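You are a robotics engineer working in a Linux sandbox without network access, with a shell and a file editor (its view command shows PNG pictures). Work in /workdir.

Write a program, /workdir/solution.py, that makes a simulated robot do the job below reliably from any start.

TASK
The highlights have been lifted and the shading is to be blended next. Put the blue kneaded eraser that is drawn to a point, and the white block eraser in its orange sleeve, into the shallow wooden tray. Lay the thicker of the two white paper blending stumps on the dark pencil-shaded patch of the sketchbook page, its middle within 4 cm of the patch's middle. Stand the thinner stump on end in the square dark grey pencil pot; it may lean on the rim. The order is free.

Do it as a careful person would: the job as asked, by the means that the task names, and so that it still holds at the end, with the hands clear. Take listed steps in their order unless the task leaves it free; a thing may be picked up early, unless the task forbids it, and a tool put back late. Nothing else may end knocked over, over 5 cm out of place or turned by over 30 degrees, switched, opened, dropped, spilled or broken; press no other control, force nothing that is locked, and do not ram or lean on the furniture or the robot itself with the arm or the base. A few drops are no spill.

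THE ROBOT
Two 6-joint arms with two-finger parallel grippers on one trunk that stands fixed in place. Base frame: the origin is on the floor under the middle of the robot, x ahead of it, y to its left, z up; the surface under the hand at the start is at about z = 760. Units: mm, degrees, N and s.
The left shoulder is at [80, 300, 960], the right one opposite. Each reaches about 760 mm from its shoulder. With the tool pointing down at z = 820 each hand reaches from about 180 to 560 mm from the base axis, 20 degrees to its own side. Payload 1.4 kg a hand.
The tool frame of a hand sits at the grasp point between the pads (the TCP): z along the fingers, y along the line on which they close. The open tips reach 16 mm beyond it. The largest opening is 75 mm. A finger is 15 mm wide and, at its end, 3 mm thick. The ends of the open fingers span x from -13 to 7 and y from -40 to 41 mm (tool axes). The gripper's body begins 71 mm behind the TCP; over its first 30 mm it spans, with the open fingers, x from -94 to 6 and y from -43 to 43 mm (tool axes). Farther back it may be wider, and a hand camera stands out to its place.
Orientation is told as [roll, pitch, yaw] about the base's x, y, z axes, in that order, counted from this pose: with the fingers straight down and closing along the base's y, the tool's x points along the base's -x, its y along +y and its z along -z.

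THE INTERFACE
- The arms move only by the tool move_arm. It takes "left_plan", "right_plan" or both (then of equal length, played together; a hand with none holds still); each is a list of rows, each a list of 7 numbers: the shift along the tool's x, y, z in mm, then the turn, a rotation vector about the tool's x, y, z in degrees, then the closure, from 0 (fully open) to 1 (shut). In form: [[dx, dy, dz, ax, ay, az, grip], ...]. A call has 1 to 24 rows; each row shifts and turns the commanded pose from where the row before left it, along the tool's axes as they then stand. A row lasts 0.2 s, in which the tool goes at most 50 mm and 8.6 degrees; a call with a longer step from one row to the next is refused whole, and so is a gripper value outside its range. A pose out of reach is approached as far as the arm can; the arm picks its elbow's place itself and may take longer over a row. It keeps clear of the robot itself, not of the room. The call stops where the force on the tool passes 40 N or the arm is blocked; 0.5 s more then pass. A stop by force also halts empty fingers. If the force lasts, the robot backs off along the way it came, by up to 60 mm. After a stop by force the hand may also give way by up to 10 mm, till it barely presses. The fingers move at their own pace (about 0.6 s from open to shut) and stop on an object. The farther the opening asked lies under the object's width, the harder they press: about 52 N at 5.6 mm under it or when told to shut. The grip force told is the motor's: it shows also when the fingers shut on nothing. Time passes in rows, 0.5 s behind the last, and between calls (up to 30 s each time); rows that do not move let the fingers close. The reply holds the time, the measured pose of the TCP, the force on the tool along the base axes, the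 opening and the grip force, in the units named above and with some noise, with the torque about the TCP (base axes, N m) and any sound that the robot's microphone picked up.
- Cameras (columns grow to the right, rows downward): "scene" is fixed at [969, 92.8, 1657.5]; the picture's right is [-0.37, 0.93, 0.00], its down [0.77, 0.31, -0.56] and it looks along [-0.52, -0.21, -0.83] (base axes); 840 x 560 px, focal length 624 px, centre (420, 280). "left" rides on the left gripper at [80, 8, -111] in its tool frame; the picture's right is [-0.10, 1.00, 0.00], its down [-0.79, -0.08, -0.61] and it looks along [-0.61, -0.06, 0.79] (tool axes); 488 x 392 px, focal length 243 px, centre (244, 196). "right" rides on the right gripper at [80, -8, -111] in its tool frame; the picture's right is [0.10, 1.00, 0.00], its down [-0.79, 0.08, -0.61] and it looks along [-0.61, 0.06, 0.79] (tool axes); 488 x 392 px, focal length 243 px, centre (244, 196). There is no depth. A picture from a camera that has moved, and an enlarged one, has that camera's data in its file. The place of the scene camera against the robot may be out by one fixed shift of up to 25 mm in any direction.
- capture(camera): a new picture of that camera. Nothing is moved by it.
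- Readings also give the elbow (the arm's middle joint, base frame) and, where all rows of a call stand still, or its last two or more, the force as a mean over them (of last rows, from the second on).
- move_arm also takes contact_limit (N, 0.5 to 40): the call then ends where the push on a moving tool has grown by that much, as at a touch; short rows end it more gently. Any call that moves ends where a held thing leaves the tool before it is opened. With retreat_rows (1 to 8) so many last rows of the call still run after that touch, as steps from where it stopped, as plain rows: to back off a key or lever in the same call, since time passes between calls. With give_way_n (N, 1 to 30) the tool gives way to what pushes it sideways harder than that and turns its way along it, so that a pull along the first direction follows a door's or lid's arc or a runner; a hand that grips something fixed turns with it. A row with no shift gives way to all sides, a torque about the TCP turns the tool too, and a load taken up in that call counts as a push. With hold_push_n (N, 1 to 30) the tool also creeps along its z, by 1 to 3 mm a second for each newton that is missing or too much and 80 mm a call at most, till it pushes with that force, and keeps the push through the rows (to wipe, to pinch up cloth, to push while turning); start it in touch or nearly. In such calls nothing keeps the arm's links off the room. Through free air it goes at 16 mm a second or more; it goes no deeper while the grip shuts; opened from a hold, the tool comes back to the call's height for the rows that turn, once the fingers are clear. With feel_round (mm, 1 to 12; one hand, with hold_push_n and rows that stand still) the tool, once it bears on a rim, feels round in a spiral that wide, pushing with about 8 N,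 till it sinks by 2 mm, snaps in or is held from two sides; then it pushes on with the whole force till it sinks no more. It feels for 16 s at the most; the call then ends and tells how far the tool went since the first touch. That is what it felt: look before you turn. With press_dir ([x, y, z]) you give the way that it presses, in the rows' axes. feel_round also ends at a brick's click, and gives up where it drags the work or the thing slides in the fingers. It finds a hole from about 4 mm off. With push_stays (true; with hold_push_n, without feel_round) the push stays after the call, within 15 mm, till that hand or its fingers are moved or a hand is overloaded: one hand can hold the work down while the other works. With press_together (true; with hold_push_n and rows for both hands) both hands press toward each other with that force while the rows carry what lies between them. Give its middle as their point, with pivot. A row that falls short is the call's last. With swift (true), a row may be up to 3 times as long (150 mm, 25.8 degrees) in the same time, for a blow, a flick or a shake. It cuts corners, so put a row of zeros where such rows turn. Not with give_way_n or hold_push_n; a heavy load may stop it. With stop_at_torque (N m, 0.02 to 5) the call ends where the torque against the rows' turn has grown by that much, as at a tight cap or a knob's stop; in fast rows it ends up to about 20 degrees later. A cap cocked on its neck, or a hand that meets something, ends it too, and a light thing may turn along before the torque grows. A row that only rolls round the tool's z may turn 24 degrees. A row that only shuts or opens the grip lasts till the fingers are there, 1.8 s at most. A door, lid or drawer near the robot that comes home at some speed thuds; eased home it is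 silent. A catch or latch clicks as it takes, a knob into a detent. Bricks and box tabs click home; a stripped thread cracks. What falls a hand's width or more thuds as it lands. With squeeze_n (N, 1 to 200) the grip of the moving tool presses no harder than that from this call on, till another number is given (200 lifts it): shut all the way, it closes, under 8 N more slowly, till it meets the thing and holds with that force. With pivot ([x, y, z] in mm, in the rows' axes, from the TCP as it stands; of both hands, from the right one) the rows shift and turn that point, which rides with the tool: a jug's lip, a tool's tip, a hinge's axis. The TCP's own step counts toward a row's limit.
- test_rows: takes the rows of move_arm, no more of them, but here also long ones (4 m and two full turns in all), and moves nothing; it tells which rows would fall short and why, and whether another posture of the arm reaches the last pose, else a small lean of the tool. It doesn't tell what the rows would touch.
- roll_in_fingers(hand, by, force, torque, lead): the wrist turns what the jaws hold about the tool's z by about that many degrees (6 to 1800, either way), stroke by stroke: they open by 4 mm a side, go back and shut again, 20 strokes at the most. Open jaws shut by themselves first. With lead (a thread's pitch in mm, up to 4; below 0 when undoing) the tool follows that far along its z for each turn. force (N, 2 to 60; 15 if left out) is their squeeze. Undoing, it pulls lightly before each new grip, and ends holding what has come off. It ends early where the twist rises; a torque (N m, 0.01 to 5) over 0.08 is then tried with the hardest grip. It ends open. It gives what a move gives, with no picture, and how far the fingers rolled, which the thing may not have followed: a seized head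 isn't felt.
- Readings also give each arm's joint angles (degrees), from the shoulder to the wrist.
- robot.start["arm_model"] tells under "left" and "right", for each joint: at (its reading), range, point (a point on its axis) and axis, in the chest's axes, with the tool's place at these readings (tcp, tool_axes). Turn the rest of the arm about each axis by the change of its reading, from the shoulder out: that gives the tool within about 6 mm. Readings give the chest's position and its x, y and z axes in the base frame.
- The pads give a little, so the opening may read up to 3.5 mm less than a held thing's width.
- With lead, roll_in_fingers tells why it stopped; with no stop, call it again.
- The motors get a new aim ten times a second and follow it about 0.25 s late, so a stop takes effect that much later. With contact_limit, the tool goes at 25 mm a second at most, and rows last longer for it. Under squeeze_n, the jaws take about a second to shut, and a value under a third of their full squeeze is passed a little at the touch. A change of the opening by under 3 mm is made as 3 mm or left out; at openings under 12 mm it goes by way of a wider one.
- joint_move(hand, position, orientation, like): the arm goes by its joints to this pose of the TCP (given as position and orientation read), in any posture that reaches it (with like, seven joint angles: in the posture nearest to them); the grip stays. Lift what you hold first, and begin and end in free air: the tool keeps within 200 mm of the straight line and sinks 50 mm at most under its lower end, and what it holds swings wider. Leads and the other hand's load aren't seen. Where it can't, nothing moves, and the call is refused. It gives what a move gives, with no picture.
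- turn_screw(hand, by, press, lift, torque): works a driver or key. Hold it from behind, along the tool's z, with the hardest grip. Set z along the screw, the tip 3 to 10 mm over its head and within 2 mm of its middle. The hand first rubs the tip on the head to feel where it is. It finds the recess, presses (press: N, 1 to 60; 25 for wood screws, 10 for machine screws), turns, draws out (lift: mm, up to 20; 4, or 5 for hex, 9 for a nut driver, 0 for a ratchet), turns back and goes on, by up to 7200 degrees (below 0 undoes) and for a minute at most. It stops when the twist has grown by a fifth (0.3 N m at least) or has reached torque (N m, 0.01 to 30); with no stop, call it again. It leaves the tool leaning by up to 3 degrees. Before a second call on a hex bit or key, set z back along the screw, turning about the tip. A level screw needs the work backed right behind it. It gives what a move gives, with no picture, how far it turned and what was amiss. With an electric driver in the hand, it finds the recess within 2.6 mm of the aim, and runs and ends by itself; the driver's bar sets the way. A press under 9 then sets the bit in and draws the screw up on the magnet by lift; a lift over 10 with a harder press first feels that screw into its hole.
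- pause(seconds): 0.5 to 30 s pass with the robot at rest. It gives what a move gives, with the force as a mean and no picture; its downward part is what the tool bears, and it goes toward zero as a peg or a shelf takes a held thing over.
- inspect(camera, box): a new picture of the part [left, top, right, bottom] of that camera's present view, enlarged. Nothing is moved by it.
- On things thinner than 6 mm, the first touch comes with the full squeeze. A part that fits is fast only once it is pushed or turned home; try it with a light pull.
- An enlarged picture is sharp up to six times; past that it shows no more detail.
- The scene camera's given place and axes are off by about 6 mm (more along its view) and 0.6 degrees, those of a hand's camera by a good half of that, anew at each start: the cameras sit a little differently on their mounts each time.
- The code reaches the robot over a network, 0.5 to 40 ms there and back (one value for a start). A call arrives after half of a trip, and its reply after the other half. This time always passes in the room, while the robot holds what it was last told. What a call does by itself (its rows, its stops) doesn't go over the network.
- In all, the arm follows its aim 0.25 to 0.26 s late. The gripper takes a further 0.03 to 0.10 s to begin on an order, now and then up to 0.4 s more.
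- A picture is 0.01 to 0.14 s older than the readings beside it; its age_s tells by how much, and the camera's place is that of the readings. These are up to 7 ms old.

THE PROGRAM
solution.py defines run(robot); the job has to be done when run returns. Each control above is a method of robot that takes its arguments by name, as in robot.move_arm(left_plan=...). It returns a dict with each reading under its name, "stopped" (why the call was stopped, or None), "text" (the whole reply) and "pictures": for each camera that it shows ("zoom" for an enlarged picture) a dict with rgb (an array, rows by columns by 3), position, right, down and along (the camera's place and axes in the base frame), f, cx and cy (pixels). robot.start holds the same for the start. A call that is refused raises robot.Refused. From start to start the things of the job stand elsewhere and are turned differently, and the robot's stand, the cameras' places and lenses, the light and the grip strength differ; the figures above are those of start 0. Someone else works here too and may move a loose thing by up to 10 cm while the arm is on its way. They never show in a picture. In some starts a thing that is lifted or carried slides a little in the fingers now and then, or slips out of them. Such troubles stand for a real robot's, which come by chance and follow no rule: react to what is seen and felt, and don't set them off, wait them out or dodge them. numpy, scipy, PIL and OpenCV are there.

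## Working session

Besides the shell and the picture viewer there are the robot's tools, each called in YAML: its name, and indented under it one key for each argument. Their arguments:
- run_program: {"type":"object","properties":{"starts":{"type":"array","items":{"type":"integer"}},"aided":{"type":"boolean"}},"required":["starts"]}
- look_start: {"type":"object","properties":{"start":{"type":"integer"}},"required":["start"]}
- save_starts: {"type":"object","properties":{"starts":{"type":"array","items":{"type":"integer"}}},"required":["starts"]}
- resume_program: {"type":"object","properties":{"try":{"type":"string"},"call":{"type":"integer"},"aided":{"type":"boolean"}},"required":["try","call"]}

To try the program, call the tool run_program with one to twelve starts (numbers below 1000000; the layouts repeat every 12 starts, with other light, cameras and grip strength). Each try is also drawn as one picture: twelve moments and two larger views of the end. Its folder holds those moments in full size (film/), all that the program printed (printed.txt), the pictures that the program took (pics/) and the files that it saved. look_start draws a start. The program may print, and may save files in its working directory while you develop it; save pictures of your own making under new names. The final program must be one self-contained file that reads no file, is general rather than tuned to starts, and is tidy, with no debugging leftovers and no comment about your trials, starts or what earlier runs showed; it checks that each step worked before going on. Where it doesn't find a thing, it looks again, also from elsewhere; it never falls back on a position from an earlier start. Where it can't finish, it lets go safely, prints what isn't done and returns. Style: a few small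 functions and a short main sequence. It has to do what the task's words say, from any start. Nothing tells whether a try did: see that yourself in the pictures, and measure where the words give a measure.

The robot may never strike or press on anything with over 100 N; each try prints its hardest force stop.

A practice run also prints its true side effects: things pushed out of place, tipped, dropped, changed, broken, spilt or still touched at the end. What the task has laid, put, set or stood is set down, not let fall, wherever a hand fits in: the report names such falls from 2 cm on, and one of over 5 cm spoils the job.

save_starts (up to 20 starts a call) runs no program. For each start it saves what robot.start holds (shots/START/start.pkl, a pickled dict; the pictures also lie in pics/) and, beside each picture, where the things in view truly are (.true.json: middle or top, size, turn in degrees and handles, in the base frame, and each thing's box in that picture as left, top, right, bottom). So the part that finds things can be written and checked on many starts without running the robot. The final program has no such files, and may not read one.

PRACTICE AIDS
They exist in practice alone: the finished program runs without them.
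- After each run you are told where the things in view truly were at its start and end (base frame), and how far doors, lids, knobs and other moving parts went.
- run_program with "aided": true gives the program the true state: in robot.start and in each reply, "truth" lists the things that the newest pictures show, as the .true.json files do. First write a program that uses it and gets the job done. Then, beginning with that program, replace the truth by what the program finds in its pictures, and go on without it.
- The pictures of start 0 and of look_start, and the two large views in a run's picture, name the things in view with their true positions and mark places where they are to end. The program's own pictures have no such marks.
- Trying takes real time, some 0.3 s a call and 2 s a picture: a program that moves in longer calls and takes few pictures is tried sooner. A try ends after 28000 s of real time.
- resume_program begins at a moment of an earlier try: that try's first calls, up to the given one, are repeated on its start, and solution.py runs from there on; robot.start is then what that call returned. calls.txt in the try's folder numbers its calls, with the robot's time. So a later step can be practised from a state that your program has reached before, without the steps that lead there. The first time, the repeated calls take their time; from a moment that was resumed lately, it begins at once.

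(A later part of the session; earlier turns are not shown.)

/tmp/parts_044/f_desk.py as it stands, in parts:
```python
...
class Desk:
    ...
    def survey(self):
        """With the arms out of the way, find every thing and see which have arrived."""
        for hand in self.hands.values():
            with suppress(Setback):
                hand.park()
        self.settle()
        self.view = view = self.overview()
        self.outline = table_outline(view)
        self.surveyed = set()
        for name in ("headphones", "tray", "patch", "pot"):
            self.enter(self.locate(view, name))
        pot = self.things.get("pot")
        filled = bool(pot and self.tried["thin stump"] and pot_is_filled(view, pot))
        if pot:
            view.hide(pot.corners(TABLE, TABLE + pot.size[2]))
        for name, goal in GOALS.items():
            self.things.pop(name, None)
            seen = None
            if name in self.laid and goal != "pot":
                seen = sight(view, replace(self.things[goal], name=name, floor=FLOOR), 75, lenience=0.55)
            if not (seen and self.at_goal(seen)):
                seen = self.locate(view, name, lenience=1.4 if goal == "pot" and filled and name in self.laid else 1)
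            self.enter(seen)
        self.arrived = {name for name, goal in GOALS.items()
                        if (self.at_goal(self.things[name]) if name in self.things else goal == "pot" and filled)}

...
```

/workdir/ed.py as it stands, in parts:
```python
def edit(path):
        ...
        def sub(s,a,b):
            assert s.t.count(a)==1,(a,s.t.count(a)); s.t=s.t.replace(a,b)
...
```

View /workdir/v/a.png

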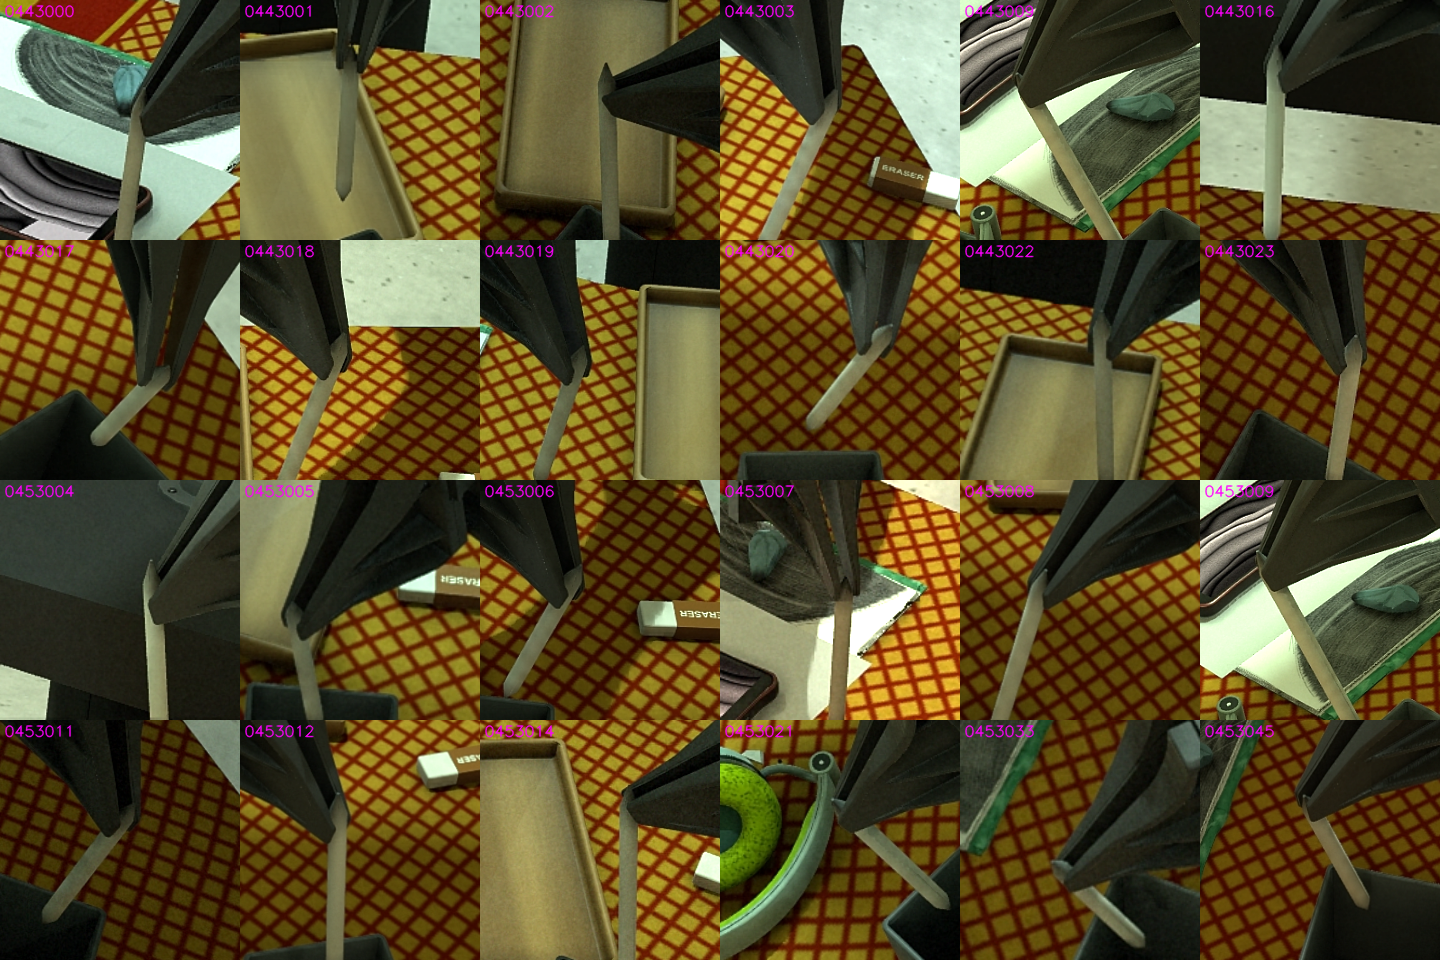

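```bash
cd /workdir; cat > /tmp/e.py <<'EOF'
from ed import edit
with edit('parts/f_desk.py') as e:
    e.sub('lenience=1.4 if goal == "pot" and filled and name in self.laid else 1','lenience=1.4 if goal == "pot" and name in self.laid else 1')
EOF
python -c "import sys; sys.path.insert(0,'.'); exec(open('/tmp/e.py').read())"; cat parts/c_arm.py; cat build.sh; bash build.sh; awk 'length>130{print FILENAME": "FNR}' solution.py; python -m pyflakes solution.py 2>&1 | head; grep -n -i -E "dbg|truth|open\(|pickle|start [0-9]|layout" solution.py; cp solution.py /tmp/solution_046.py; cp -r parts /tmp/parts_046
```

```text
# ---------------------------------------------------------------- the arm's geometry

ARM_FOOT = np.array([60.0, 300.0, 960.0])  # of the left arm; the right one mirrors it
SHOULDER, UPPER_ARM, FOREARM, WRIST = 20.0, 263.9, 252.3, 73.9
FOREARM_KINK = 13.8
TCP_FROM_WRIST = np.array([44.0, 0.0, 166.5])
JOINT_LOW = np.array([-110.0, -60.0, 28.0, -88.0, 2.0, -118.0])
JOINT_HIGH = np.array([110.0, 118.0, 165.0, 88.0, 178.0, 118.0])
TRUNK_FRONT, TRUNK_TOP = 145.0, 860.0
MIRROR = {"left": np.array([1, 1, 1]), "right": np.array([1, -1, 1])}
FINGERTIP = np.array([-2.0, 0.0, 16.0])


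def joints_for(side, position, axes):
    """The six joint angles for tool poses (arrays of them, too); NaN out of reach."""
    x, z = axes[..., 0] * MIRROR[side], axes[..., 2] * MIRROR[side]
    wrist = (position - axes @ TCP_FROM_WRIST) * MIRROR[side] - ARM_FOOT
    radius = norm(wrist[..., :2])
    out = wrist * [1, 1, 0] / radius[..., None]
    swing = np.arcsin(np.clip(dot(z, np.cross(UP, out)), -1, 1))
    pitch = np.arctan2(dot(z, out), z[..., 2]) % (2 * np.pi)
    hinge = np.sin(pitch)[..., None] * UP - np.cos(pitch)[..., None] * out
    roll = np.arctan2(dot(x, np.cross(z, hinge)), -dot(x, hinge))
    r, h = radius - SHOULDER - WRIST * np.sin(pitch), wrist[..., 2] - WRIST * np.cos(pitch)
    cosine = (r * r + h * h - UPPER_ARM**2 - FOREARM**2) / (2 * UPPER_ARM * FOREARM)
    bend = np.arccos(np.where(abs(cosine) <= 1, cosine, np.nan))
    lift = np.arctan2(r, h) - np.arctan2(FOREARM * np.sin(bend), UPPER_ARM + FOREARM * np.cos(bend))
    angles = [-np.arctan2(out[..., 1], out[..., 0]), lift, bend, pitch - lift - bend, swing, roll]
    return np.degrees(np.stack(angles, -1)) + [0, 0, FOREARM_KINK, -FOREARM_KINK, 90, 0]


def pose_for(side, joints):
    """The tool's position and axes at six joint angles."""
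    out = heading(-joints[0])
    slopes = np.radians(np.cumsum(joints[1:4]) - [0, FOREARM_KINK, 0])
    upper, fore, link = (np.sin(s) * out + np.cos(s) * UP for s in slopes)
    hinge = np.cross(link, np.cross(UP, out))
    z = turn(hinge * (joints[4] - 90)) @ link
    x = turn(-z * joints[5]) @ -hinge
    wrist = ARM_FOOT + SHOULDER * out + UPPER_ARM * upper + FOREARM * fore + WRIST * link
    x, z, wrist = x * MIRROR[side], z * MIRROR[side], wrist * MIRROR[side]
    axes = np.column_stack([x, np.cross(z, x), z])
    return wrist + axes @ TCP_FROM_WRIST, axes


def joint_room(side, position, axes):
    """Degrees left to the nearest joint limit, where 1.5 mm of reach count as one; negative where there are none."""
    joints = joints_for(side, position, axes)
    span, longest = ((UPPER_ARM + FOREARM) * np.cos(np.radians(elbow - FOREARM_KINK) / 2)
                     for elbow in (joints[..., 2], JOINT_LOW[2]))
    room = np.minimum(joints - JOINT_LOW, JOINT_HIGH - joints).min(-1)
    return np.nan_to_num(np.minimum(room, (longest - span) / 1.5), nan=-99)


def above(side, position, axes, height):
    """Straight above a pose where the arm reaches that, else back towards its shoulder as well."""
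    inward = (ARM_FOOT * MIRROR[side] - position) * [1, 1, 0]
    options = [position + height * (UP + slant * inward / norm(inward)) for slant in (0.0, 0.3, 0.6, 1.0)]
    return next((option for option in options if joint_room(side, option, axes) > -2), options[-1])


def reachable(side, position, axes, leeway):
    """The position, moved by as little of the leeway, either way, as the arm needs to get there."""
    options = position + np.outer(sorted(np.linspace(-1, 1, 31), key=abs), leeway)
    return options[np.argmax(joint_room(side, options, axes[None]) > 0)]


def hull(gap):
    """Points on the outside of the hand in tool axes: (fingers, everything behind them)."""
    fingers = [(x, s * (gap / 2 + 3 + 0.25 * (16 - z)), z)
               for z, back in ((16, -9), (0, -25), (-16, -42), (-33, -60))
               for x in np.linspace(back, 5, 3) for s in (-1, 1)]
    wide = max(45, gap / 2 + 25)
    body = list(product(np.linspace(-94, 6, 5), (-wide, 0, wide), (-52, -90)))
    wrist = list(product((-76, -44, -12), (-32, 32), (-125, -165, -200)))
    camera = list(product((45, 70, 96), (-20, 20), (-110, -135)))
    return np.array(fingers), np.array(body + wrist + camera, float)


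def silhouette(gap):
    """The corners, in tool axes, of what the hand hides from its own camera: two fingers and the body."""
    finger = ((5, 16, 2), (-9, 16, 2), (5, -30, 13), (-60, -33, 8), (5, -52, 24), (-90, -52, 24))
    fingers = [[(x, side * (gap / 2 + out), z) for x, z, thickness in finger for out in (0, thickness)] for side in (-1, 1)]
    return [np.array(part) for part in (*fingers, list(product((-94, 6), (-50, 50), (-55, -100))))]


def distance_to(thing, points):
    """How far points lie from a thing; of the tray only the rim counts."""
    beyond = abs(thing.local(points)) - np.array(thing.size[:2]) / 2
    aside = norm(np.maximum(beyond, 0)) + np.minimum(beyond.max(-1), 0)
    aside = abs(aside) if thing.name == "tray" else aside
    above = points[..., 2] - TABLE - thing.size[2]
    return np.hypot(np.maximum(aside, 0), np.maximum(above, 0)) + np.minimum(np.maximum(aside, above), 0)


def crowding(room):
    """A cost for the room, in mm, that is left to the nearest obstacle."""
    return 3 * np.clip(1 - room / 30, 0, 1) ** 2


def strain(side, position, axes, gap, obstacles):
    """A cost for tool poses that grows near joint limits, obstacles and the trunk."""
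    fingers, body = (position[..., None, :] + part @ np.swapaxes(axes, -1, -2) for part in hull(gap))
    off_trunk = np.maximum(body[..., 0] - TRUNK_FRONT, body[..., 2] - TRUNK_TOP)
    room = np.minimum(body[..., 2] - TABLE - 15, off_trunk - 10).min(-1)
    for thing in obstacles:
        room = np.minimum(room, distance_to(thing, body).min(-1))
        room = np.minimum(room, distance_to(thing, fingers).min(-1) + 6)
    slack = joint_room(side, position, axes)
    cost = crowding(room) + 2 * np.clip(1 - slack / 20, 0, 1) ** 2
    return np.where((room > 4) & (slack > 3), cost, np.inf)


cd /workdir; cat parts/{a_head,b_sight,c_arm,d_plan,e_hand,f_desk,g_main}.py > solution.py
[ -n "$1" ] && cat parts/x_dev.py >> solution.py
[ "$1" = fault ] && echo "P_MOVE,P_LATE,P_GOAL,P_SLIP=$2" >> solution.py && cat parts/x_fault.py >> solution.py
python -m py_compile solution.py; wc -l solution.py
1194 solution.py
python3.13: No module named pyflakes
```

run_program:
  starts: [4000,4001,4002,4003,4004,4005,4006,4007,4008,4009,4010,4011]

```text
start 4000: the program ran to its end; ended at 307 s after 215 calls; force stops 0; side effects: none; picture: runs/046_start4000/film.png
truly, at the start (base frame, mm): pointed kneaded eraser middle [613.0, 102.0, 773.0]; wooden tool tray middle [462.0, -117.0, 769.0], turned 82.0 degrees; white block eraser middle [330.0, -84.0, 766.0], turned -16.0 degrees; thick blending stump middle [685.0, -25.0, 771.0], turned 178.0 degrees; sketchbook middle [724.0, -20.0, 763.0], turned 177.0 degrees; thin blending stump middle [223.0, -17.0, 764.0], turned 106.0 degrees; pencil pot middle [439.0, 175.0, 809.0], turned -91.0 degrees; plain ear cup middle [580.0, 299.0, 801.0], turned to 0.0 degrees (shut 0.0, open 95.0); folding headphones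 middle [618.0, 312.0, 784.0], turned -90.0 degrees; keyed ear cup middle [672.0, 321.0, 800.0], turned to 0.0 degrees (shut 0.0, open 95.0); sketchbook cover middle [693.0, -450.0, 755.0], turned to -2.0 degrees (shut 180.0, open 0.0); mobile phone middle [745.0, 94.0, 771.0], turned 177.0 degrees; eraser case lid middle [697.0, 580.0, 787.0], turned to -0.0 degrees (shut 0.0, open 120.0); eraser case middle [700.0, 580.0, 773.0], turned -90.0 degrees
truly, at the end (base frame, mm): pointed kneaded eraser middle [469.0, -82.0, 771.0]; wooden tool tray middle [464.0, -117.0, 769.0], turned 82.0 degrees; white block eraser middle [461.0, -152.0, 770.0], turned -84.0 degrees; thick blending stump middle [601.0, 87.0, 771.0], turned -130.0 degrees; sketchbook middle [725.0, -21.0, 763.0], turned 177.0 degrees; thin blending stump middle [470.0, 147.0, 828.0], turned 133.0 degrees; pencil pot middle [441.0, 173.0, 809.0], turned -88.0 degrees; orange pencil middle [400.0, 900.0, 764.0], turned -90.0 degrees
truly, parts that move: plain ear cup turns from 0 (shut) to 95 (open) degrees: 0 at the start, 0 to 0 on the way, 0 at the end; keyed ear cup turns from 0 (shut) to 95 (open) degrees: 0 at the start, 0 to 0 on the way, 0 at the end; sketchbook cover turns from 180 (shut) to 0 (open) degrees: -2 at the start, -2 to -2 on the way, -2 at the end; eraser case lid turns from 0 (shut) to 120 (open) degrees: -0 at the start, -0 to -0 on the way, -0 at the end; phone volume key slides from 0 (shut) to 1 (open) mm: -0 at the start, -0 to -0 on the way, -0 at the end; phone power key slides from 0 (shut) to 1 (open) mm: -0 at the start, -0 to -0 on the way, -0 at the end; headphones power key slides from 0 (shut) to 1 (open) mm: -0 at the start, -0 to -0 on the way, -0 at the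 end
The kneaded eraser is at the tray.
The block eraser is at the tray.
The thick stump is at the patch.
The thin stump is at the pot.

start 4001: the program ran to its end; ended at 304 s after 210 calls; force stops 0; side effects: none; picture: runs/046_start4001/film.png
truly, at the start (base frame, mm): pointed kneaded eraser middle [384.0, -145.0, 772.0]; wooden tool tray middle [420.0, 30.0, 769.0], turned -180.0 degrees; white block eraser middle [427.0, 144.0, 766.0], turned -76.0 degrees; thick blending stump middle [460.0, -270.0, 771.0], turned 180.0 degrees; sketchbook middle [499.0, -264.0, 763.0], turned 179.0 degrees; thin blending stump middle [519.0, 163.0, 764.0], turned 57.0 degrees; pencil pot middle [625.0, 118.0, 809.0], turned 105.0 degrees; phone volume key middle [477.0, -188.0, 771.0], slid to -0.0 (shut 0.0, open 1.0); phone power key middle [477.0, -160.0, 771.0], slid to -0.0 (shut 0.0, open 1.0); thin paper sheet middle [555.0, -260.0, 765.0], its own corners [[709.0, -54.0, 764.0], [432.0, -35.0, 765.0], [401.0, -472.0, 765.0], [680.0, -464.0, 765.0]], 100% lying open; mobile phone middle [516.0, -149.0, 771.0], turned 179.0 degrees; plain wooden pencil middle [724.0, -389.0, 763.0], turned 85.0 degrees; yellow pencil middle [680.0, -548.0, 764.0], turned -108.0 degrees; dark green pencil middle [701.0, -535.0, 764.0], turned -102.0 degrees; round kneaded eraser middle [779.0, -346.0, 769.0]; clear wrapper middle [783.0, -352.0, 761.0], its own corners [[802.0, -336.0, 760.0], [764.0, -327.0, 760.0], [765.0, -369.0, 761.0], [806.0, -373.0, 762.0]], 100% lying open
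truly, at the end (base frame, mm): pointed kneaded eraser middle [372.0, 34.0, 771.0]; wooden tool tray middle [420.0, 31.0, 769.0], turned 180.0 degrees; white block eraser middle [466.0, 26.0, 770.0], turned -137.0 degrees; thick blending stump middle [389.0, -164.0, 771.0], turned -100.0 degrees; sketchbook middle [499.0, -264.0, 763.0], turned 179.0 degrees; thin blending stump middle [657.0, 100.0, 827.0], turned -32.0 degrees; pencil pot middle [625.0, 118.0, 809.0], turned 105.0 degrees; sketchbook cover middle [482.0, -694.0, 763.0], turned to -0.0 degrees (shut 180.0, open 0.0)
truly, parts that move: phone volume key slides from 0 (shut) to 1 (open) mm: -0 at the start, -0 to -0 on the way, -0 at the end; phone power key slides from 0 (shut) to 1 (open) mm: -0 at the start, -0 to -0 on the way, -0 at the end; sketchbook cover turns from 180 (shut) to 0 (open) degrees: 0 at the start, 0 to 0 on the way, -0 at the end; plain ear cup turns from 0 (shut) to 95 (open) degrees: 0 at the start, 0 to 0 on the way, 0 at the end; keyed ear cup turns from 0 (shut) to 95 (open) degrees: 0 at the start, 0 to 0 on the way, 0 at the end; headphones power key slides from 0 (shut) to 1 (open) mm: -0 at the start, -0 to -0 on the way, -0 at the end
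The kneaded eraser is at the tray.
The block eraser is at the tray.
The thick stump is at the patch.
The thin stump is at the pot.

start 4002: the program ran to its end; ended at 308 s after 219 calls; force stops 0; side effects: none; picture: runs/046_start4002/film.png
truly, at the start (base frame, mm): pointed kneaded eraser middle [384.0, -145.0, 772.0]; wooden tool tray middle [404.0, 52.0, 769.0], turned 176.0 degrees; white block eraser middle [443.0, 251.0, 766.0], turned -96.0 degrees; thick blending stump middle [460.0, -270.0, 771.0], turned -180.0 degrees; sketchbook middle [499.0, -264.0, 763.0], turned 179.0 degrees; thin blending stump middle [530.0, 212.0, 764.0], turned -88.0 degrees; pencil pot middle [594.0, 79.0, 809.0], turned 168.0 degrees; thin paper sheet middle [555.0, -260.0, 765.0], its own corners [[709.0, -54.0, 764.0], [432.0, -35.0, 765.0], [401.0, -472.0, 765.0], [680.0, -464.0, 765.0]], 100% lying open; mobile phone middle [516.0, -149.0, 771.0], turned 179.0 degrees; plain wooden pencil middle [724.0, -389.0, 763.0], turned 85.0 degrees; yellow pencil middle [680.0, -548.0, 764.0], turned -108.0 degrees; dark green pencil middle [701.0, -535.0, 764.0], turned -102.0 degrees; round kneaded eraser middle [779.0, -346.0, 769.0]; clear wrapper middle [783.0, -352.0, 761.0], its own corners [[802.0, -336.0, 760.0], [764.0, -327.0, 760.0], [765.0, -369.0, 761.0], [806.0, -373.0, 762.0]], 100% lying open; white eraser chip middle [752.0, -116.0, 762.0], turned -180.0 degrees; sketchbook cover middle [482.0, -694.0, 763.0], turned to 0.0 degrees (shut 180.0, open 0.0)
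truly, at the end (base frame, mm): pointed kneaded eraser middle [365.0, 59.0, 771.0]; wooden tool tray middle [404.0, 52.0, 769.0], turned 176.0 degrees; white block eraser middle [434.0, 58.0, 770.0], turned -170.0 degrees; thick blending stump middle [370.0, -157.0, 771.0], turned -95.0 degrees; sketchbook middle [499.0, -264.0, 763.0], turned 179.0 degrees; thin blending stump middle [630.0, 99.0, 828.0], turned -140.0 degrees; pencil pot middle [596.0, 80.0, 809.0], turned 167.0 degrees; sketchbook cover middle [482.0, -694.0, 763.0], turned to -0.0 degrees (shut 180.0, open 0.0)
truly, parts that move: sketchbook cover turns from 180 (shut) to 0 (open) degrees: 0 at the start, 0 to 0 on the way, -0 at the end; plain ear cup turns from 0 (shut) to 95 (open) degrees: 0 at the start, 0 to 0 on the way, 0 at the end; keyed ear cup turns from 0 (shut) to 95 (open) degrees: 0 at the start, 0 to 0 on the way, 0 at the end; phone volume key slides from 0 (shut) to 1 (open) mm: -0 at the start, -0 to -0 on the way, -0 at the end; phone power key slides from 0 (shut) to 1 (open) mm: -0 at the start, -0 to -0 on the way, -0 at the end; headphones power key slides from 0 (shut) to 1 (open) mm: -0 at the start, -0 to -0 on the way, -0 at the end
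The kneaded eraser is at the tray.
The block eraser is at the tray.
The thick stump is at the patch.
The thin stump is at the pot.

start 4003: the program ran to its end; ended at 391 s after 268 calls; force stops 0; side effects: none; picture: runs/046_start4003/film.png
truly, at the start (base frame, mm): pointed kneaded eraser middle [384.0, -195.0, 772.0]; wooden tool tray middle [365.0, 71.0, 769.0], turned 13.0 degrees; white block eraser middle [483.0, 194.0, 766.0], turned -166.0 degrees; thick blending stump middle [460.0, -320.0, 771.0], turned -180.0 degrees; sketchbook middle [499.0, -314.0, 763.0], turned 179.0 degrees; thin blending stump middle [599.0, 174.0, 764.0], turned 132.0 degrees; pencil pot middle [626.0, 11.0, 809.0], turned -176.0 degrees; phone volume key middle [477.0, -238.0, 771.0], slid to -0.0 (shut 0.0, open 1.0); mobile phone middle [516.0, -199.0, 771.0], turned 179.0 degrees; thin paper sheet middle [555.0, -310.0, 765.0], its own corners [[709.0, -104.0, 764.0], [432.0, -85.0, 765.0], [401.0, -522.0, 765.0], [680.0, -514.0, 765.0]], 100% lying open; plain wooden pencil middle [724.0, -439.0, 763.0], turned 85.0 degrees; white eraser chip middle [752.0, -166.0, 762.0], turned -180.0 degrees; round kneaded eraser middle [779.0, -396.0, 769.0]; clear wrapper middle [783.0, -402.0, 761.0], its own corners [[802.0, -386.0, 760.0], [764.0, -377.0, 760.0], [765.0, -419.0, 761.0], [806.0, -423.0, 762.0]], 100% lying open; yellow pencil middle [680.0, -598.0, 764.0], turned -108.0 degrees; dark green pencil middle [701.0, -585.0, 764.0], turned -102.0 degrees
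truly, at the end (base frame, mm): pointed kneaded eraser middle [321.0, 63.0, 771.0]; wooden tool tray middle [365.0, 71.0, 769.0], turned 13.0 degrees; white block eraser middle [398.0, 80.0, 770.0], turned -168.0 degrees; thick blending stump middle [371.0, -203.0, 771.0], turned -96.0 degrees; sketchbook middle [499.0, -314.0, 763.0], turned 179.0 degrees; thin blending stump middle [650.0, 38.0, 827.0], turned -128.0 degrees; pencil pot middle [626.0, 11.0, 809.0], turned -176.0 degrees; sketchbook cover middle [482.0, -744.0, 763.0], turned to -0.0 degrees (shut 180.0, open 0.0)
truly, parts that move: phone volume key slides from 0 (shut) to 1 (open) mm: -0 at the start, -0 to -0 on the way, -0 at the end; sketchbook cover turns from 180 (shut) to 0 (open) degrees: 0 at the start, 0 to 0 on the way, -0 at the end; plain ear cup turns from 0 (shut) to 95 (open) degrees: 0 at the start, 0 to 0 on the way, 0 at the end; keyed ear cup turns from 0 (shut) to 95 (open) degrees: 0 at the start, 0 to 0 on the way, 0 at the end; phone power key slides from 0 (shut) to 1 (open) mm: -0 at the start, -0 to -0 on the way, -0 at the end; headphones power key slides from 0 (shut) to 1 (open) mm: -0 at the start, -0 to -0 on the way, -0 at the end
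The kneaded eraser is at the tray.
The block eraser is at the tray.
The thick stump is at the patch.
The thin stump is at the pot.

start 4004: the program ran to its end; ended at 356 s after 254 calls; force stops 0; side effects: none; picture: runs/046_start4004/film.png
truly, at the start (base frame, mm): pointed kneaded eraser middle [384.0, -145.0, 772.0]; wooden tool tray middle [355.0, 65.0, 769.0], turned 11.0 degrees; white block eraser middle [382.0, 234.0, 766.0], turned -79.0 degrees; thick blending stump middle [460.0, -270.0, 771.0], turned -180.0 degrees; sketchbook middle [499.0, -264.0, 763.0], turned 179.0 degrees; thin blending stump middle [572.0, 232.0, 764.0], turned -163.0 degrees; pencil pot middle [724.0, 71.0, 809.0], turned -84.0 degrees; phone volume key middle [477.0, -188.0, 771.0], slid to -0.0 (shut 0.0, open 1.0); thin paper sheet middle [555.0, -260.0, 765.0], its own corners [[709.0, -54.0, 764.0], [432.0, -35.0, 765.0], [401.0, -472.0, 765.0], [680.0, -464.0, 765.0]], 100% lying open; mobile phone middle [516.0, -149.0, 771.0], turned 179.0 degrees; plain wooden pencil middle [724.0, -389.0, 763.0], turned 85.0 degrees; yellow pencil middle [680.0, -548.0, 764.0], turned -108.0 degrees; dark green pencil middle [701.0, -535.0, 764.0], turned -102.0 degrees; round kneaded eraser middle [779.0, -346.0, 769.0]; clear wrapper middle [783.0, -352.0, 761.0], its own corners [[802.0, -336.0, 760.0], [764.0, -327.0, 760.0], [765.0, -369.0, 761.0], [806.0, -373.0, 762.0]], 100% lying open; sketchbook cover middle [482.0, -694.0, 763.0], turned to 0.0 degrees (shut 180.0, open 0.0)
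truly, at the end (base frame, mm): pointed kneaded eraser middle [318.0, 51.0, 771.0]; wooden tool tray middle [355.0, 64.0, 769.0], turned 11.0 degrees; white block eraser middle [389.0, 72.0, 770.0], turned -138.0 degrees; thick blending stump middle [372.0, -156.0, 771.0], turned -87.0 degrees; sketchbook middle [499.0, -264.0, 763.0], turned 179.0 degrees; thin blending stump middle [755.0, 46.0, 827.0], turned 144.0 degrees; pencil pot middle [725.0, 70.0, 809.0], turned -83.0 degrees; sketchbook cover middle [482.0, -694.0, 763.0], turned to -0.0 degrees (shut 180.0, open 0.0)
truly, parts that move: phone volume key slides from 0 (shut) to 1 (open) mm: -0 at the start, -0 to -0 on the way, -0 at the end; sketchbook cover turns from 180 (shut) to 0 (open) degrees: 0 at the start, 0 to 0 on the way, -0 at the end; plain ear cup turns from 0 (shut) to 95 (open) degrees: 0 at the start, 0 to 0 on the way, 0 at the end; keyed ear cup turns from 0 (shut) to 95 (open) degrees: 0 at the start, 0 to 0 on the way, 0 at the end; phone power key slides from 0 (shut) to 1 (open) mm: -0 at the start, -0 to -0 on the way, -0 at the end; headphones power key slides from 0 (shut) to 1 (open) mm: -0 at the start, -0 to -0 on the way, -0 at the end
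The kneaded eraser is at the tray.
The block eraser is at the tray.
The thick stump is at the patch.
The thin stump is at the pot.

start 4005: the program ran to its end; ended at 345 s after 231 calls; force stops 0; side effects: none; picture: runs/046_start4005/film.png
truly, at the start (base frame, mm): pointed kneaded eraser middle [536.0, -127.0, 772.0]; wooden tool tray middle [333.0, 16.0, 769.0], turned -13.0 degrees; white block eraser middle [415.0, 188.0, 766.0], turned 78.0 degrees; thick blending stump middle [417.0, -211.0, 771.0], turned 94.0 degrees; sketchbook middle [426.0, -249.0, 763.0], turned 93.0 degrees; thin blending stump middle [495.0, 172.0, 764.0], turned 120.0 degrees; pencil pot middle [688.0, 51.0, 809.0], turned -178.0 degrees; thin paper sheet middle [433.0, -306.0, 765.0], its own corners [[649.0, -444.0, 764.0], [649.0, -167.0, 765.0], [211.0, -167.0, 765.0], [239.0, -444.0, 765.0]], 100% lying open; phone volume key middle [500.0, -222.0, 771.0], slid to -0.0 (shut 0.0, open 1.0); mobile phone middle [542.0, -259.0, 771.0], turned 93.0 degrees; plain wooden pencil middle [674.0, -439.0, 763.0], turned 85.0 degrees; round kneaded eraser middle [729.0, -396.0, 769.0]; clear wrapper middle [733.0, -402.0, 761.0], its own corners [[752.0, -386.0, 760.0], [714.0, -377.0, 760.0], [715.0, -419.0, 761.0], [756.0, -423.0, 762.0]], 100% lying open; headphones power key middle [761.0, -202.0, 831.0], slid to -0.0 (shut 0.0, open 1.0); keyed ear cup middle [771.0, -222.0, 800.0], turned to 0.0 degrees (shut 0.0, open 95.0); yellow pencil middle [630.0, -598.0, 764.0], turned -108.0 degrees
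truly, at the end (base frame, mm): pointed kneaded eraser middle [379.0, 8.0, 771.0]; wooden tool tray middle [334.0, 18.0, 769.0], turned -13.0 degrees; white block eraser middle [307.0, 21.0, 770.0], turned 152.0 degrees; thick blending stump middle [519.0, -117.0, 771.0], turned -2.0 degrees; sketchbook middle [426.0, -249.0, 763.0], turned 93.0 degrees; thin blending stump middle [720.0, 27.0, 826.0], turned 139.0 degrees; pencil pot middle [693.0, 48.0, 809.0], turned -173.0 degrees; thin paper sheet middle [433.0, -305.0, 765.0], its own corners [[649.0, -444.0, 764.0], [649.0, -166.0, 765.0], [211.0, -167.0, 765.0], [239.0, -444.0, 765.0]], 100% lying open
truly, parts that move: phone volume key slides from 0 (shut) to 1 (open) mm: -0 at the start, -0 to -0 on the way, -0 at the end; headphones power key slides from 0 (shut) to 1 (open) mm: -0 at the start, -0 to -0 on the way, -0 at the end; keyed ear cup turns from 0 (shut) to 95 (open) degrees: 0 at the start, 0 to 0 on the way, 0 at the end; plain ear cup turns from 0 (shut) to 95 (open) degrees: 0 at the start, 0 to 0 on the way, 0 at the end; phone power key slides from 0 (shut) to 1 (open) mm: -0 at the start, -0 to -0 on the way, -0 at the end; sketchbook cover turns from 180 (shut) to 0 (open) degrees: -2 at the start, -2 to -2 on the way, -2 at the end
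Setback with the thin stump: the fingers did not close on the thin stump
The kneaded eraser is at the tray.
The block eraser is at the tray.
The thick stump is at the patch.
The thin stump is at the pot.

start 4006: the program ran to its end; ended at 294 s after 206 calls; force stops 0; side effects: none; picture: runs/046_start4006/film.png
truly, at the start (base frame, mm): pointed kneaded eraser middle [384.0, -95.0, 772.0]; wooden tool tray middle [436.0, 92.0, 769.0], turned 1.0 degrees; white block eraser middle [392.0, 249.0, 766.0], turned 127.0 degrees; thick blending stump middle [460.0, -220.0, 771.0], turned -180.0 degrees; sketchbook middle [499.0, -214.0, 763.0], turned 179.0 degrees; thin blending stump middle [471.0, 248.0, 764.0], turned 66.0 degrees; pencil pot middle [683.0, 173.0, 809.0], turned -69.0 degrees; pencil shaving middle [315.0, -373.0, 761.0], turned -180.0 degrees; phone volume key middle [477.0, -138.0, 771.0], slid to -0.0 (shut 0.0, open 1.0); thin paper sheet middle [555.0, -210.0, 765.0], its own corners [[709.0, -4.0, 764.0], [432.0, 15.0, 765.0], [401.0, -422.0, 765.0], [680.0, -414.0, 765.0]], 100% lying open; mobile phone middle [516.0, -99.0, 771.0], turned 179.0 degrees; plain wooden pencil middle [724.0, -339.0, 763.0], turned 85.0 degrees; yellow pencil middle [680.0, -498.0, 764.0], turned -108.0 degrees; dark green pencil middle [701.0, -485.0, 764.0], turned -102.0 degrees; sketchbook cover middle [482.0, -644.0, 763.0], turned to 0.0 degrees (shut 180.0, open 0.0); round kneaded eraser middle [779.0, -296.0, 769.0]
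truly, at the end (base frame, mm): pointed kneaded eraser middle [404.0, 92.0, 771.0]; wooden tool tray middle [436.0, 95.0, 769.0], turned 0.0 degrees; white block eraser middle [468.0, 92.0, 770.0], turned 153.0 degrees; thick blending stump middle [387.0, -109.0, 771.0], turned -100.0 degrees; sketchbook middle [499.0, -214.0, 763.0], turned 179.0 degrees; thin blending stump middle [720.0, 159.0, 827.0], turned -23.0 degrees; pencil pot middle [686.0, 172.0, 809.0], turned -66.0 degrees; sketchbook cover middle [482.0, -644.0, 763.0], turned to -0.0 degrees (shut 180.0, open 0.0)
truly, parts that move: phone volume key slides from 0 (shut) to 1 (open) mm: -0 at the start, -0 to -0 on the way, -0 at the end; sketchbook cover turns from 180 (shut) to 0 (open) degrees: 0 at the start, 0 to 0 on the way, -0 at the end; headphones power key slides from 0 (shut) to 1 (open) mm: -0 at the start, -0 to -0 on the way, -0 at the end; plain ear cup turns from 0 (shut) to 95 (open) degrees: 0 at the start, 0 to 0 on the way, 0 at the end; keyed ear cup turns from 0 (shut) to 95 (open) degrees: 0 at the start, 0 to 0 on the way, 0 at the end; phone power key slides from 0 (shut) to 1 (open) mm: -0 at the start, -0 to -0 on the way, -0 at the end
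The kneaded eraser is at the tray.
The block eraser is at the tray.
The thick stump is at the patch.
The thin stump is at the pot.

start 4007: the program ran to its end; ended at 300 s after 210 calls; force stops 0; side effects: none; picture: runs/046_start4007/film.png
truly, at the start (base frame, mm): pointed kneaded eraser middle [334.0, -95.0, 772.0]; wooden tool tray middle [352.0, 100.0, 769.0], turned 168.0 degrees; white block eraser middle [322.0, 255.0, 766.0], turned -96.0 degrees; thick blending stump middle [410.0, -220.0, 771.0], turned -180.0 degrees; sketchbook middle [449.0, -214.0, 763.0], turned 179.0 degrees; thin blending stump middle [418.0, 259.0, 764.0], turned -67.0 degrees; pencil pot middle [705.0, 109.0, 809.0], turned -42.0 degrees; thin paper sheet middle [505.0, -210.0, 765.0], its own corners [[659.0, -4.0, 764.0], [382.0, 15.0, 765.0], [351.0, -422.0, 765.0], [630.0, -414.0, 765.0]], 100% lying open; phone volume key middle [427.0, -138.0, 771.0], slid to -0.0 (shut 0.0, open 1.0); phone power key middle [427.0, -110.0, 771.0], slid to -0.0 (shut 0.0, open 1.0); mobile phone middle [466.0, -99.0, 771.0], turned 179.0 degrees; plain wooden pencil middle [674.0, -339.0, 763.0], turned 85.0 degrees; yellow pencil middle [630.0, -498.0, 764.0], turned -108.0 degrees; dark green pencil middle [651.0, -485.0, 764.0], turned -102.0 degrees; round kneaded eraser middle [729.0, -296.0, 769.0]; clear wrapper middle [733.0, -302.0, 761.0], its own corners [[752.0, -286.0, 760.0], [714.0, -277.0, 760.0], [715.0, -319.0, 761.0], [756.0, -323.0, 762.0]], 100% lying open
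truly, at the end (base frame, mm): pointed kneaded eraser middle [304.0, 107.0, 771.0]; wooden tool tray middle [351.0, 99.0, 769.0], turned 167.0 degrees; white block eraser middle [388.0, 86.0, 770.0], turned 164.0 degrees; thick blending stump middle [332.0, -109.0, 771.0], turned -97.0 degrees; sketchbook middle [449.0, -214.0, 763.0], turned 179.0 degrees; thin blending stump middle [669.0, 108.0, 826.0], turned 10.0 degrees; pencil pot middle [705.0, 109.0, 809.0], turned -42.0 degrees; sketchbook cover middle [432.0, -644.0, 763.0], turned to -0.0 degrees (shut 180.0, open 0.0)
truly, parts that move: phone volume key slides from 0 (shut) to 1 (open) mm: -0 at the start, -0 to -0 on the way, -0 at the end; phone power key slides from 0 (shut) to 1 (open) mm: -0 at the start, -0 to -0 on the way, -0 at the end; sketchbook cover turns from 180 (shut) to 0 (open) degrees: 0 at the start, 0 to 0 on the way, -0 at the end; plain ear cup turns from 0 (shut) to 95 (open) degrees: 0 at the start, 0 to 0 on the way, 0 at the end; keyed ear cup turns from 0 (shut) to 95 (open) degrees: 0 at the start, 0 to 0 on the way, 0 at the end; headphones power key slides from 0 (shut) to 1 (open) mm: -0 at the start, -0 to -0 on the way, -0 at the end
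The kneaded eraser is at the tray.
The block eraser is at the tray.
The thick stump is at the patch.
The thin stump is at the pot.

start 4008: the program ran to its end; ended at 366 s after 256 calls; force stops 0; side effects: none; picture: runs/046_start4008/film.png
truly, at the start (base frame, mm): pointed kneaded eraser middle [384.0, -195.0, 772.0]; wooden tool tray middle [338.0, 7.0, 769.0], turned -3.0 degrees; white block eraser middle [468.0, 132.0, 766.0], turned -78.0 degrees; thick blending stump middle [460.0, -320.0, 771.0], turned -180.0 degrees; sketchbook middle [499.0, -314.0, 763.0], turned 179.0 degrees; thin blending stump middle [638.0, 151.0, 764.0], turned -36.0 degrees; pencil pot middle [717.0, 5.0, 809.0], turned 10.0 degrees; phone volume key middle [477.0, -238.0, 771.0], slid to -0.0 (shut 0.0, open 1.0); mobile phone middle [516.0, -199.0, 771.0], turned 179.0 degrees; thin paper sheet middle [555.0, -310.0, 765.0], its own corners [[709.0, -104.0, 764.0], [432.0, -85.0, 765.0], [401.0, -522.0, 765.0], [680.0, -514.0, 765.0]], 100% lying open; yellow pencil middle [680.0, -598.0, 764.0], turned -108.0 degrees; dark green pencil middle [701.0, -585.0, 764.0], turned -102.0 degrees; keyed ear cup middle [821.0, -222.0, 800.0], turned to 0.0 degrees (shut 0.0, open 95.0); plain ear cup middle [799.0, -130.0, 801.0], turned to 0.0 degrees (shut 0.0, open 95.0)
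truly, at the end (base frame, mm): pointed kneaded eraser middle [301.0, 19.0, 771.0]; wooden tool tray middle [338.0, 7.0, 769.0], turned -3.0 degrees; white block eraser middle [367.0, 10.0, 770.0], turned -17.0 degrees; thick blending stump middle [380.0, -204.0, 771.0], turned -98.0 degrees; sketchbook middle [499.0, -314.0, 763.0], turned 179.0 degrees; thin blending stump middle [739.0, 34.0, 827.0], turned 58.0 degrees; pencil pot middle [717.0, 5.0, 809.0], turned 10.0 degrees; pencil shaving middle [315.0, -473.0, 761.0], turned -180.0 degrees; sketchbook cover middle [482.0, -744.0, 763.0], turned to -0.0 degrees (shut 180.0, open 0.0)
truly, parts that move: phone volume key slides from 0 (shut) to 1 (open) mm: -0 at the start, -0 to -0 on the way, -0 at the end; keyed ear cup turns from 0 (shut) to 95 (open) degrees: 0 at the start, 0 to 0 on the way, 0 at the end; plain ear cup turns from 0 (shut) to 95 (open) degrees: 0 at the start, 0 to 0 on the way, 0 at the end; sketchbook cover turns from 180 (shut) to 0 (open) degrees: 0 at the start, 0 to 0 on the way, -0 at the end; phone power key slides from 0 (shut) to 1 (open) mm: -0 at the start, -0 to -0 on the way, -0 at the end
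The kneaded eraser is at the tray.
The block eraser is at the tray.
The thick stump is at the patch.
The thin stump is at the pot.

start 4009: the program ran to its end; ended at 286 s after 208 calls; force stops 0; side effects: none; picture: runs/046_start4009/film.png
truly, at the start (base frame, mm): pointed kneaded eraser middle [384.0, -195.0, 772.0]; wooden tool tray middle [387.0, 6.0, 769.0], turned -160.0 degrees; white block eraser middle [440.0, 185.0, 766.0], turned -153.0 degrees; thick blending stump middle [460.0, -320.0, 771.0], turned -180.0 degrees; sketchbook middle [499.0, -314.0, 763.0], turned 179.0 degrees; thin blending stump middle [420.0, 240.0, 764.0], turned 8.0 degrees; pencil pot middle [584.0, 50.0, 809.0], turned 125.0 degrees; phone volume key middle [477.0, -238.0, 771.0], slid to -0.0 (shut 0.0, open 1.0); mobile phone middle [516.0, -199.0, 771.0], turned 179.0 degrees; thin paper sheet middle [555.0, -310.0, 765.0], its own corners [[709.0, -104.0, 764.0], [432.0, -85.0, 765.0], [401.0, -522.0, 765.0], [680.0, -514.0, 765.0]], 100% lying open; pencil shaving middle [315.0, -473.0, 761.0], turned -180.0 degrees; yellow pencil middle [680.0, -598.0, 764.0], turned -108.0 degrees; dark green pencil middle [701.0, -585.0, 764.0], turned -102.0 degrees; keyed ear cup middle [821.0, -222.0, 800.0], turned to 0.0 degrees (shut 0.0, open 95.0); plain ear cup middle [799.0, -130.0, 801.0], turned to 0.0 degrees (shut 0.0, open 95.0)
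truly, at the end (base frame, mm): pointed kneaded eraser middle [354.0, 2.0, 771.0]; wooden tool tray middle [386.0, 7.0, 769.0], turned -160.0 degrees; white block eraser middle [417.0, 27.0, 770.0], turned -141.0 degrees; thick blending stump middle [383.0, -207.0, 771.0], turned -99.0 degrees; sketchbook middle [499.0, -314.0, 763.0], turned 179.0 degrees; thin blending stump middle [618.0, 45.0, 826.0], turned -11.0 degrees; pencil pot middle [584.0, 50.0, 809.0], turned 125.0 degrees; pencil shaving middle [315.0, -473.0, 761.0], turned -180.0 degrees; sketchbook cover middle [482.0, -744.0, 763.0], turned to -0.0 degrees (shut 180.0, open 0.0)
truly, parts that move: phone volume key slides from 0 (shut) to 1 (open) mm: -0 at the start, -0 to -0 on the way, -0 at the end; keyed ear cup turns from 0 (shut) to 95 (open) degrees: 0 at the start, 0 to 0 on the way, 0 at the end; plain ear cup turns from 0 (shut) to 95 (open) degrees: 0 at the start, 0 to 0 on the way, 0 at the end; sketchbook cover turns from 180 (shut) to 0 (open) degrees: 0 at the start, 0 to 0 on the way, -0 at the end; phone power key slides from 0 (shut) to 1 (open) mm: -0 at the start, -0 to -0 on the way, -0 at the end
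The kneaded eraser is at the tray.
The block eraser is at the tray.
The thick stump is at the patch.
The thin stump is at the pot.

start 4010: the program ran to its end; ended at 457 s after 313 calls; force stops 0; side effects: none; picture: runs/046_start4010/film.png
truly, at the start (base frame, mm): pointed kneaded eraser middle [334.0, -195.0, 772.0]; wooden tool tray middle [361.0, 20.0, 769.0], turned 177.0 degrees; white block eraser middle [393.0, 166.0, 766.0], turned -122.0 degrees; thick blending stump middle [410.0, -320.0, 771.0], turned -180.0 degrees; sketchbook middle [449.0, -314.0, 763.0], turned 179.0 degrees; thin blending stump middle [525.0, 109.0, 764.0], turned 10.0 degrees; pencil pot middle [557.0, 22.0, 809.0], turned -121.0 degrees; phone volume key middle [427.0, -238.0, 771.0], slid to -0.0 (shut 0.0, open 1.0); phone power key middle [427.0, -210.0, 771.0], slid to -0.0 (shut 0.0, open 1.0); thin paper sheet middle [505.0, -310.0, 765.0], its own corners [[659.0, -104.0, 764.0], [382.0, -85.0, 765.0], [351.0, -522.0, 765.0], [630.0, -514.0, 765.0]], 100% lying open; mobile phone middle [466.0, -199.0, 771.0], turned 179.0 degrees; plain wooden pencil middle [674.0, -439.0, 763.0], turned 85.0 degrees; round kneaded eraser middle [729.0, -396.0, 769.0]; clear wrapper middle [733.0, -402.0, 761.0], its own corners [[752.0, -386.0, 760.0], [714.0, -377.0, 760.0], [715.0, -419.0, 761.0], [756.0, -423.0, 762.0]], 100% lying open; headphones power key middle [761.0, -202.0, 831.0], slid to -0.0 (shut 0.0, open 1.0); keyed ear cup middle [771.0, -222.0, 800.0], turned to 0.0 degrees (shut 0.0, open 95.0)
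truly, at the end (base frame, mm): pointed kneaded eraser middle [321.0, 34.0, 771.0]; wooden tool tray middle [361.0, 22.0, 769.0], turned 177.0 degrees; white block eraser middle [402.0, 20.0, 770.0], turned -142.0 degrees; thick blending stump middle [336.0, -208.0, 771.0], turned -94.0 degrees; sketchbook middle [449.0, -314.0, 763.0], turned 179.0 degrees; thin blending stump middle [604.0, 29.0, 827.0], turned -14.0 degrees; pencil pot middle [568.0, 20.0, 809.0], turned -127.0 degrees; sketchbook cover middle [432.0, -744.0, 763.0], turned to -0.0 degrees (shut 180.0, open 0.0)
truly, parts that move: phone volume key slides from 0 (shut) to 1 (open) mm: -0 at the start, -0 to -0 on the way, -0 at the end; phone power key slides from 0 (shut) to 1 (open) mm: -0 at the start, -0 to -0 on the way, -0 at the end; headphones power key slides from 0 (shut) to 1 (open) mm: -0 at the start, -0 to -0 on the way, -0 at the end; keyed ear cup turns from 0 (shut) to 95 (open) degrees: 0 at the start, 0 to 0 on the way, 0 at the end; sketchbook cover turns from 180 (shut) to 0 (open) degrees: 0 at the start, 0 to 0 on the way, -0 at the end; plain ear cup turns from 0 (shut) to 95 (open) degrees: 0 at the start, 0 to 0 on the way, 0 at the end
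Setback with the thin stump: a pose is out of reach
The kneaded eraser is at the tray.
The block eraser is at the tray.
The thick stump is at the patch.
The thin stump is at the pot.

start 4011: the program ran to its end; ended at 297 s after 207 calls; force stops 0; side effects: none; picture: runs/046_start4011/film.png
truly, at the start (base frame, mm): pointed kneaded eraser middle [384.0, -145.0, 772.0]; wooden tool tray middle [370.0, 74.0, 769.0], turned -37.0 degrees; white block eraser middle [428.0, 275.0, 766.0], turned 58.0 degrees; thick blending stump middle [460.0, -270.0, 771.0], turned -180.0 degrees; sketchbook middle [499.0, -264.0, 763.0], turned 179.0 degrees; thin blending stump middle [519.0, 221.0, 764.0], turned -73.0 degrees; pencil pot middle [628.0, 69.0, 809.0], turned -22.0 degrees; phone volume key middle [477.0, -188.0, 771.0], slid to -0.0 (shut 0.0, open 1.0); thin paper sheet middle [555.0, -260.0, 765.0], its own corners [[709.0, -54.0, 764.0], [432.0, -35.0, 765.0], [401.0, -472.0, 765.0], [680.0, -464.0, 765.0]], 100% lying open; mobile phone middle [516.0, -149.0, 771.0], turned 179.0 degrees; plain wooden pencil middle [724.0, -389.0, 763.0], turned 85.0 degrees; yellow pencil middle [680.0, -548.0, 764.0], turned -108.0 degrees; dark green pencil middle [701.0, -535.0, 764.0], turned -102.0 degrees; round kneaded eraser middle [779.0, -346.0, 769.0]; clear wrapper middle [783.0, -352.0, 761.0], its own corners [[802.0, -336.0, 760.0], [764.0, -327.0, 760.0], [765.0, -369.0, 761.0], [806.0, -373.0, 762.0]], 100% lying open; white eraser chip middle [752.0, -116.0, 762.0], turned -180.0 degrees
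truly, at the end (base frame, mm): pointed kneaded eraser middle [336.0, 99.0, 771.0]; wooden tool tray middle [370.0, 74.0, 769.0], turned -37.0 degrees; white block eraser middle [396.0, 58.0, 770.0], turned -23.0 degrees; thick blending stump middle [380.0, -148.0, 771.0], turned -99.0 degrees; sketchbook middle [499.0, -264.0, 763.0], turned 179.0 degrees; thin blending stump middle [594.0, 55.0, 826.0], turned 13.0 degrees; pencil pot middle [627.0, 69.0, 809.0], turned -24.0 degrees; sketchbook cover middle [482.0, -694.0, 763.0], turned to -0.0 degrees (shut 180.0, open 0.0)
truly, parts that move: phone volume key slides from 0 (shut) to 1 (open) mm: -0 at the start, -0 to -0 on the way, -0 at the end; sketchbook cover turns from 180 (shut) to 0 (open) degrees: 0 at the start, 0 to 0 on the way, -0 at the end; plain ear cup turns from 0 (shut) to 95 (open) degrees: 0 at the start, 0 to 0 on the way, 0 at the end; keyed ear cup turns from 0 (shut) to 95 (open) degrees: 0 at the start, 0 to 0 on the way, 0 at the end; phone power key slides from 0 (shut) to 1 (open) mm: -0 at the start, -0 to -0 on the way, -0 at the end; headphones power key slides from 0 (shut) to 1 (open) mm: -0 at the start, -0 to -0 on the way, -0 at the end
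The kneaded eraser is at the tray.
The block eraser is at the tray.
The thick stump is at the patch.
The thin stump is at the pot.
```

```bash
cd /workdir; head -3 runs/046_start4005/calls.txt | cut -c1-200; sed -n '150,185p' runs/046_start4005/calls.txt | cut -c1-130; ls runs/046_start4005/pics/*.png | xargs -n1 basename | tail -36 | tr '\n' ' '; echo; ls runs/046_start4010/pics/*.png | xargs -n1 basename | tail -62 | tr '\n' ' '
```

```text
1 4.6 s move_arm
2 9.1 s move_arm
3 9.1 s inspect
150 241.3 s move_arm
151 241.3 s capture
152 242.9 s move_arm
153 244.0 s move_arm
154 244.0 s capture
155 245.1 s move_arm
156 245.1 s capture
157 246.3 s move_arm
158 247.2 s move_arm
159 247.9 s move_arm
160 250.8 s move_arm
161 252.1 s move_arm
162 253.6 s move_arm
163 255.2 s move_arm
164 258.1 s move_arm
165 263.4 s move_arm
166 264.3 s move_arm
167 264.3 s inspect
168 264.4 s inspect
169 264.4 s inspect
170 264.4 s inspect
171 279.7 s move_arm
172 279.7 s capture
173 286.1 s move_arm
174 288.0 s move_arm
175 288.8 s move_arm
176 288.8 s capture
177 290.2 s move_arm
178 291.1 s move_arm
179 291.1 s capture
180 292.2 s move_arm
181 292.9 s move_arm
182 292.9 s capture
183 293.9 s move_arm
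184 294.8 s move_arm
185 295.6 s move_arm
115_zoom.png 116_zoom.png 117_zoom.png 120_right.png 124_right.png 128_right.png 131_right.png 146_right.png 163_zoom.png 164_zoom.png 165_zoom.png 166_zoom.png 170_left.png 174_left.png 178_left.png 180_left.png 192_zoom.png 193_zoom.png 194_zoom.png 195_zoom.png 198_left.png 202_left.png 205_left.png 208_left.png 223_zoom.png 224_zoom.png 225_zoom.png 226_zoom.png 230_zoom.png 231_zoom.png 232_zoom.png 233_zoom.png 258_zoom.png 259_zoom.png 260_zoom.png 261_zoom.png 
016_right.png 019_right.png 022_right.png 039_right.png 059_zoom.png 060_zoom.png 061_zoom.png 062_zoom.png 065_left.png 070_left.png 073_left.png 076_left.png 091_left.png 110_zoom.png 111_zoom.png 112_zoom.png 113_zoom.png 116_right.png 121_right.png 124_right.png 127_right.png 142_right.png 163_zoom.png 164_zoom.png 165_zoom.png 166_zoom.png 170_left.png 174_left.png 177_left.png 181_left.png 197_zoom.png 198_zoom.png 199_zoom.png 200_zoom.png 223_zoom.png 224_zoom.png 225_zoom.png 226_zoom.png 230_left.png 234_left.png 237_left.png 240_left.png 278_zoom.png 279_zoom.png 280_zoom.png 281_zoom.png 283_left.png 288_left.png 291_left.png 294_left.png 308_zoom.png 309_zoom.png 310_zoom.png 311_zoom.png 315_zoom.png 316_zoom.png 317_zoom.png 318_zoom.png 345_zoom.png 346_zoom.png 347_zoom.png 348_zoom.png 
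```

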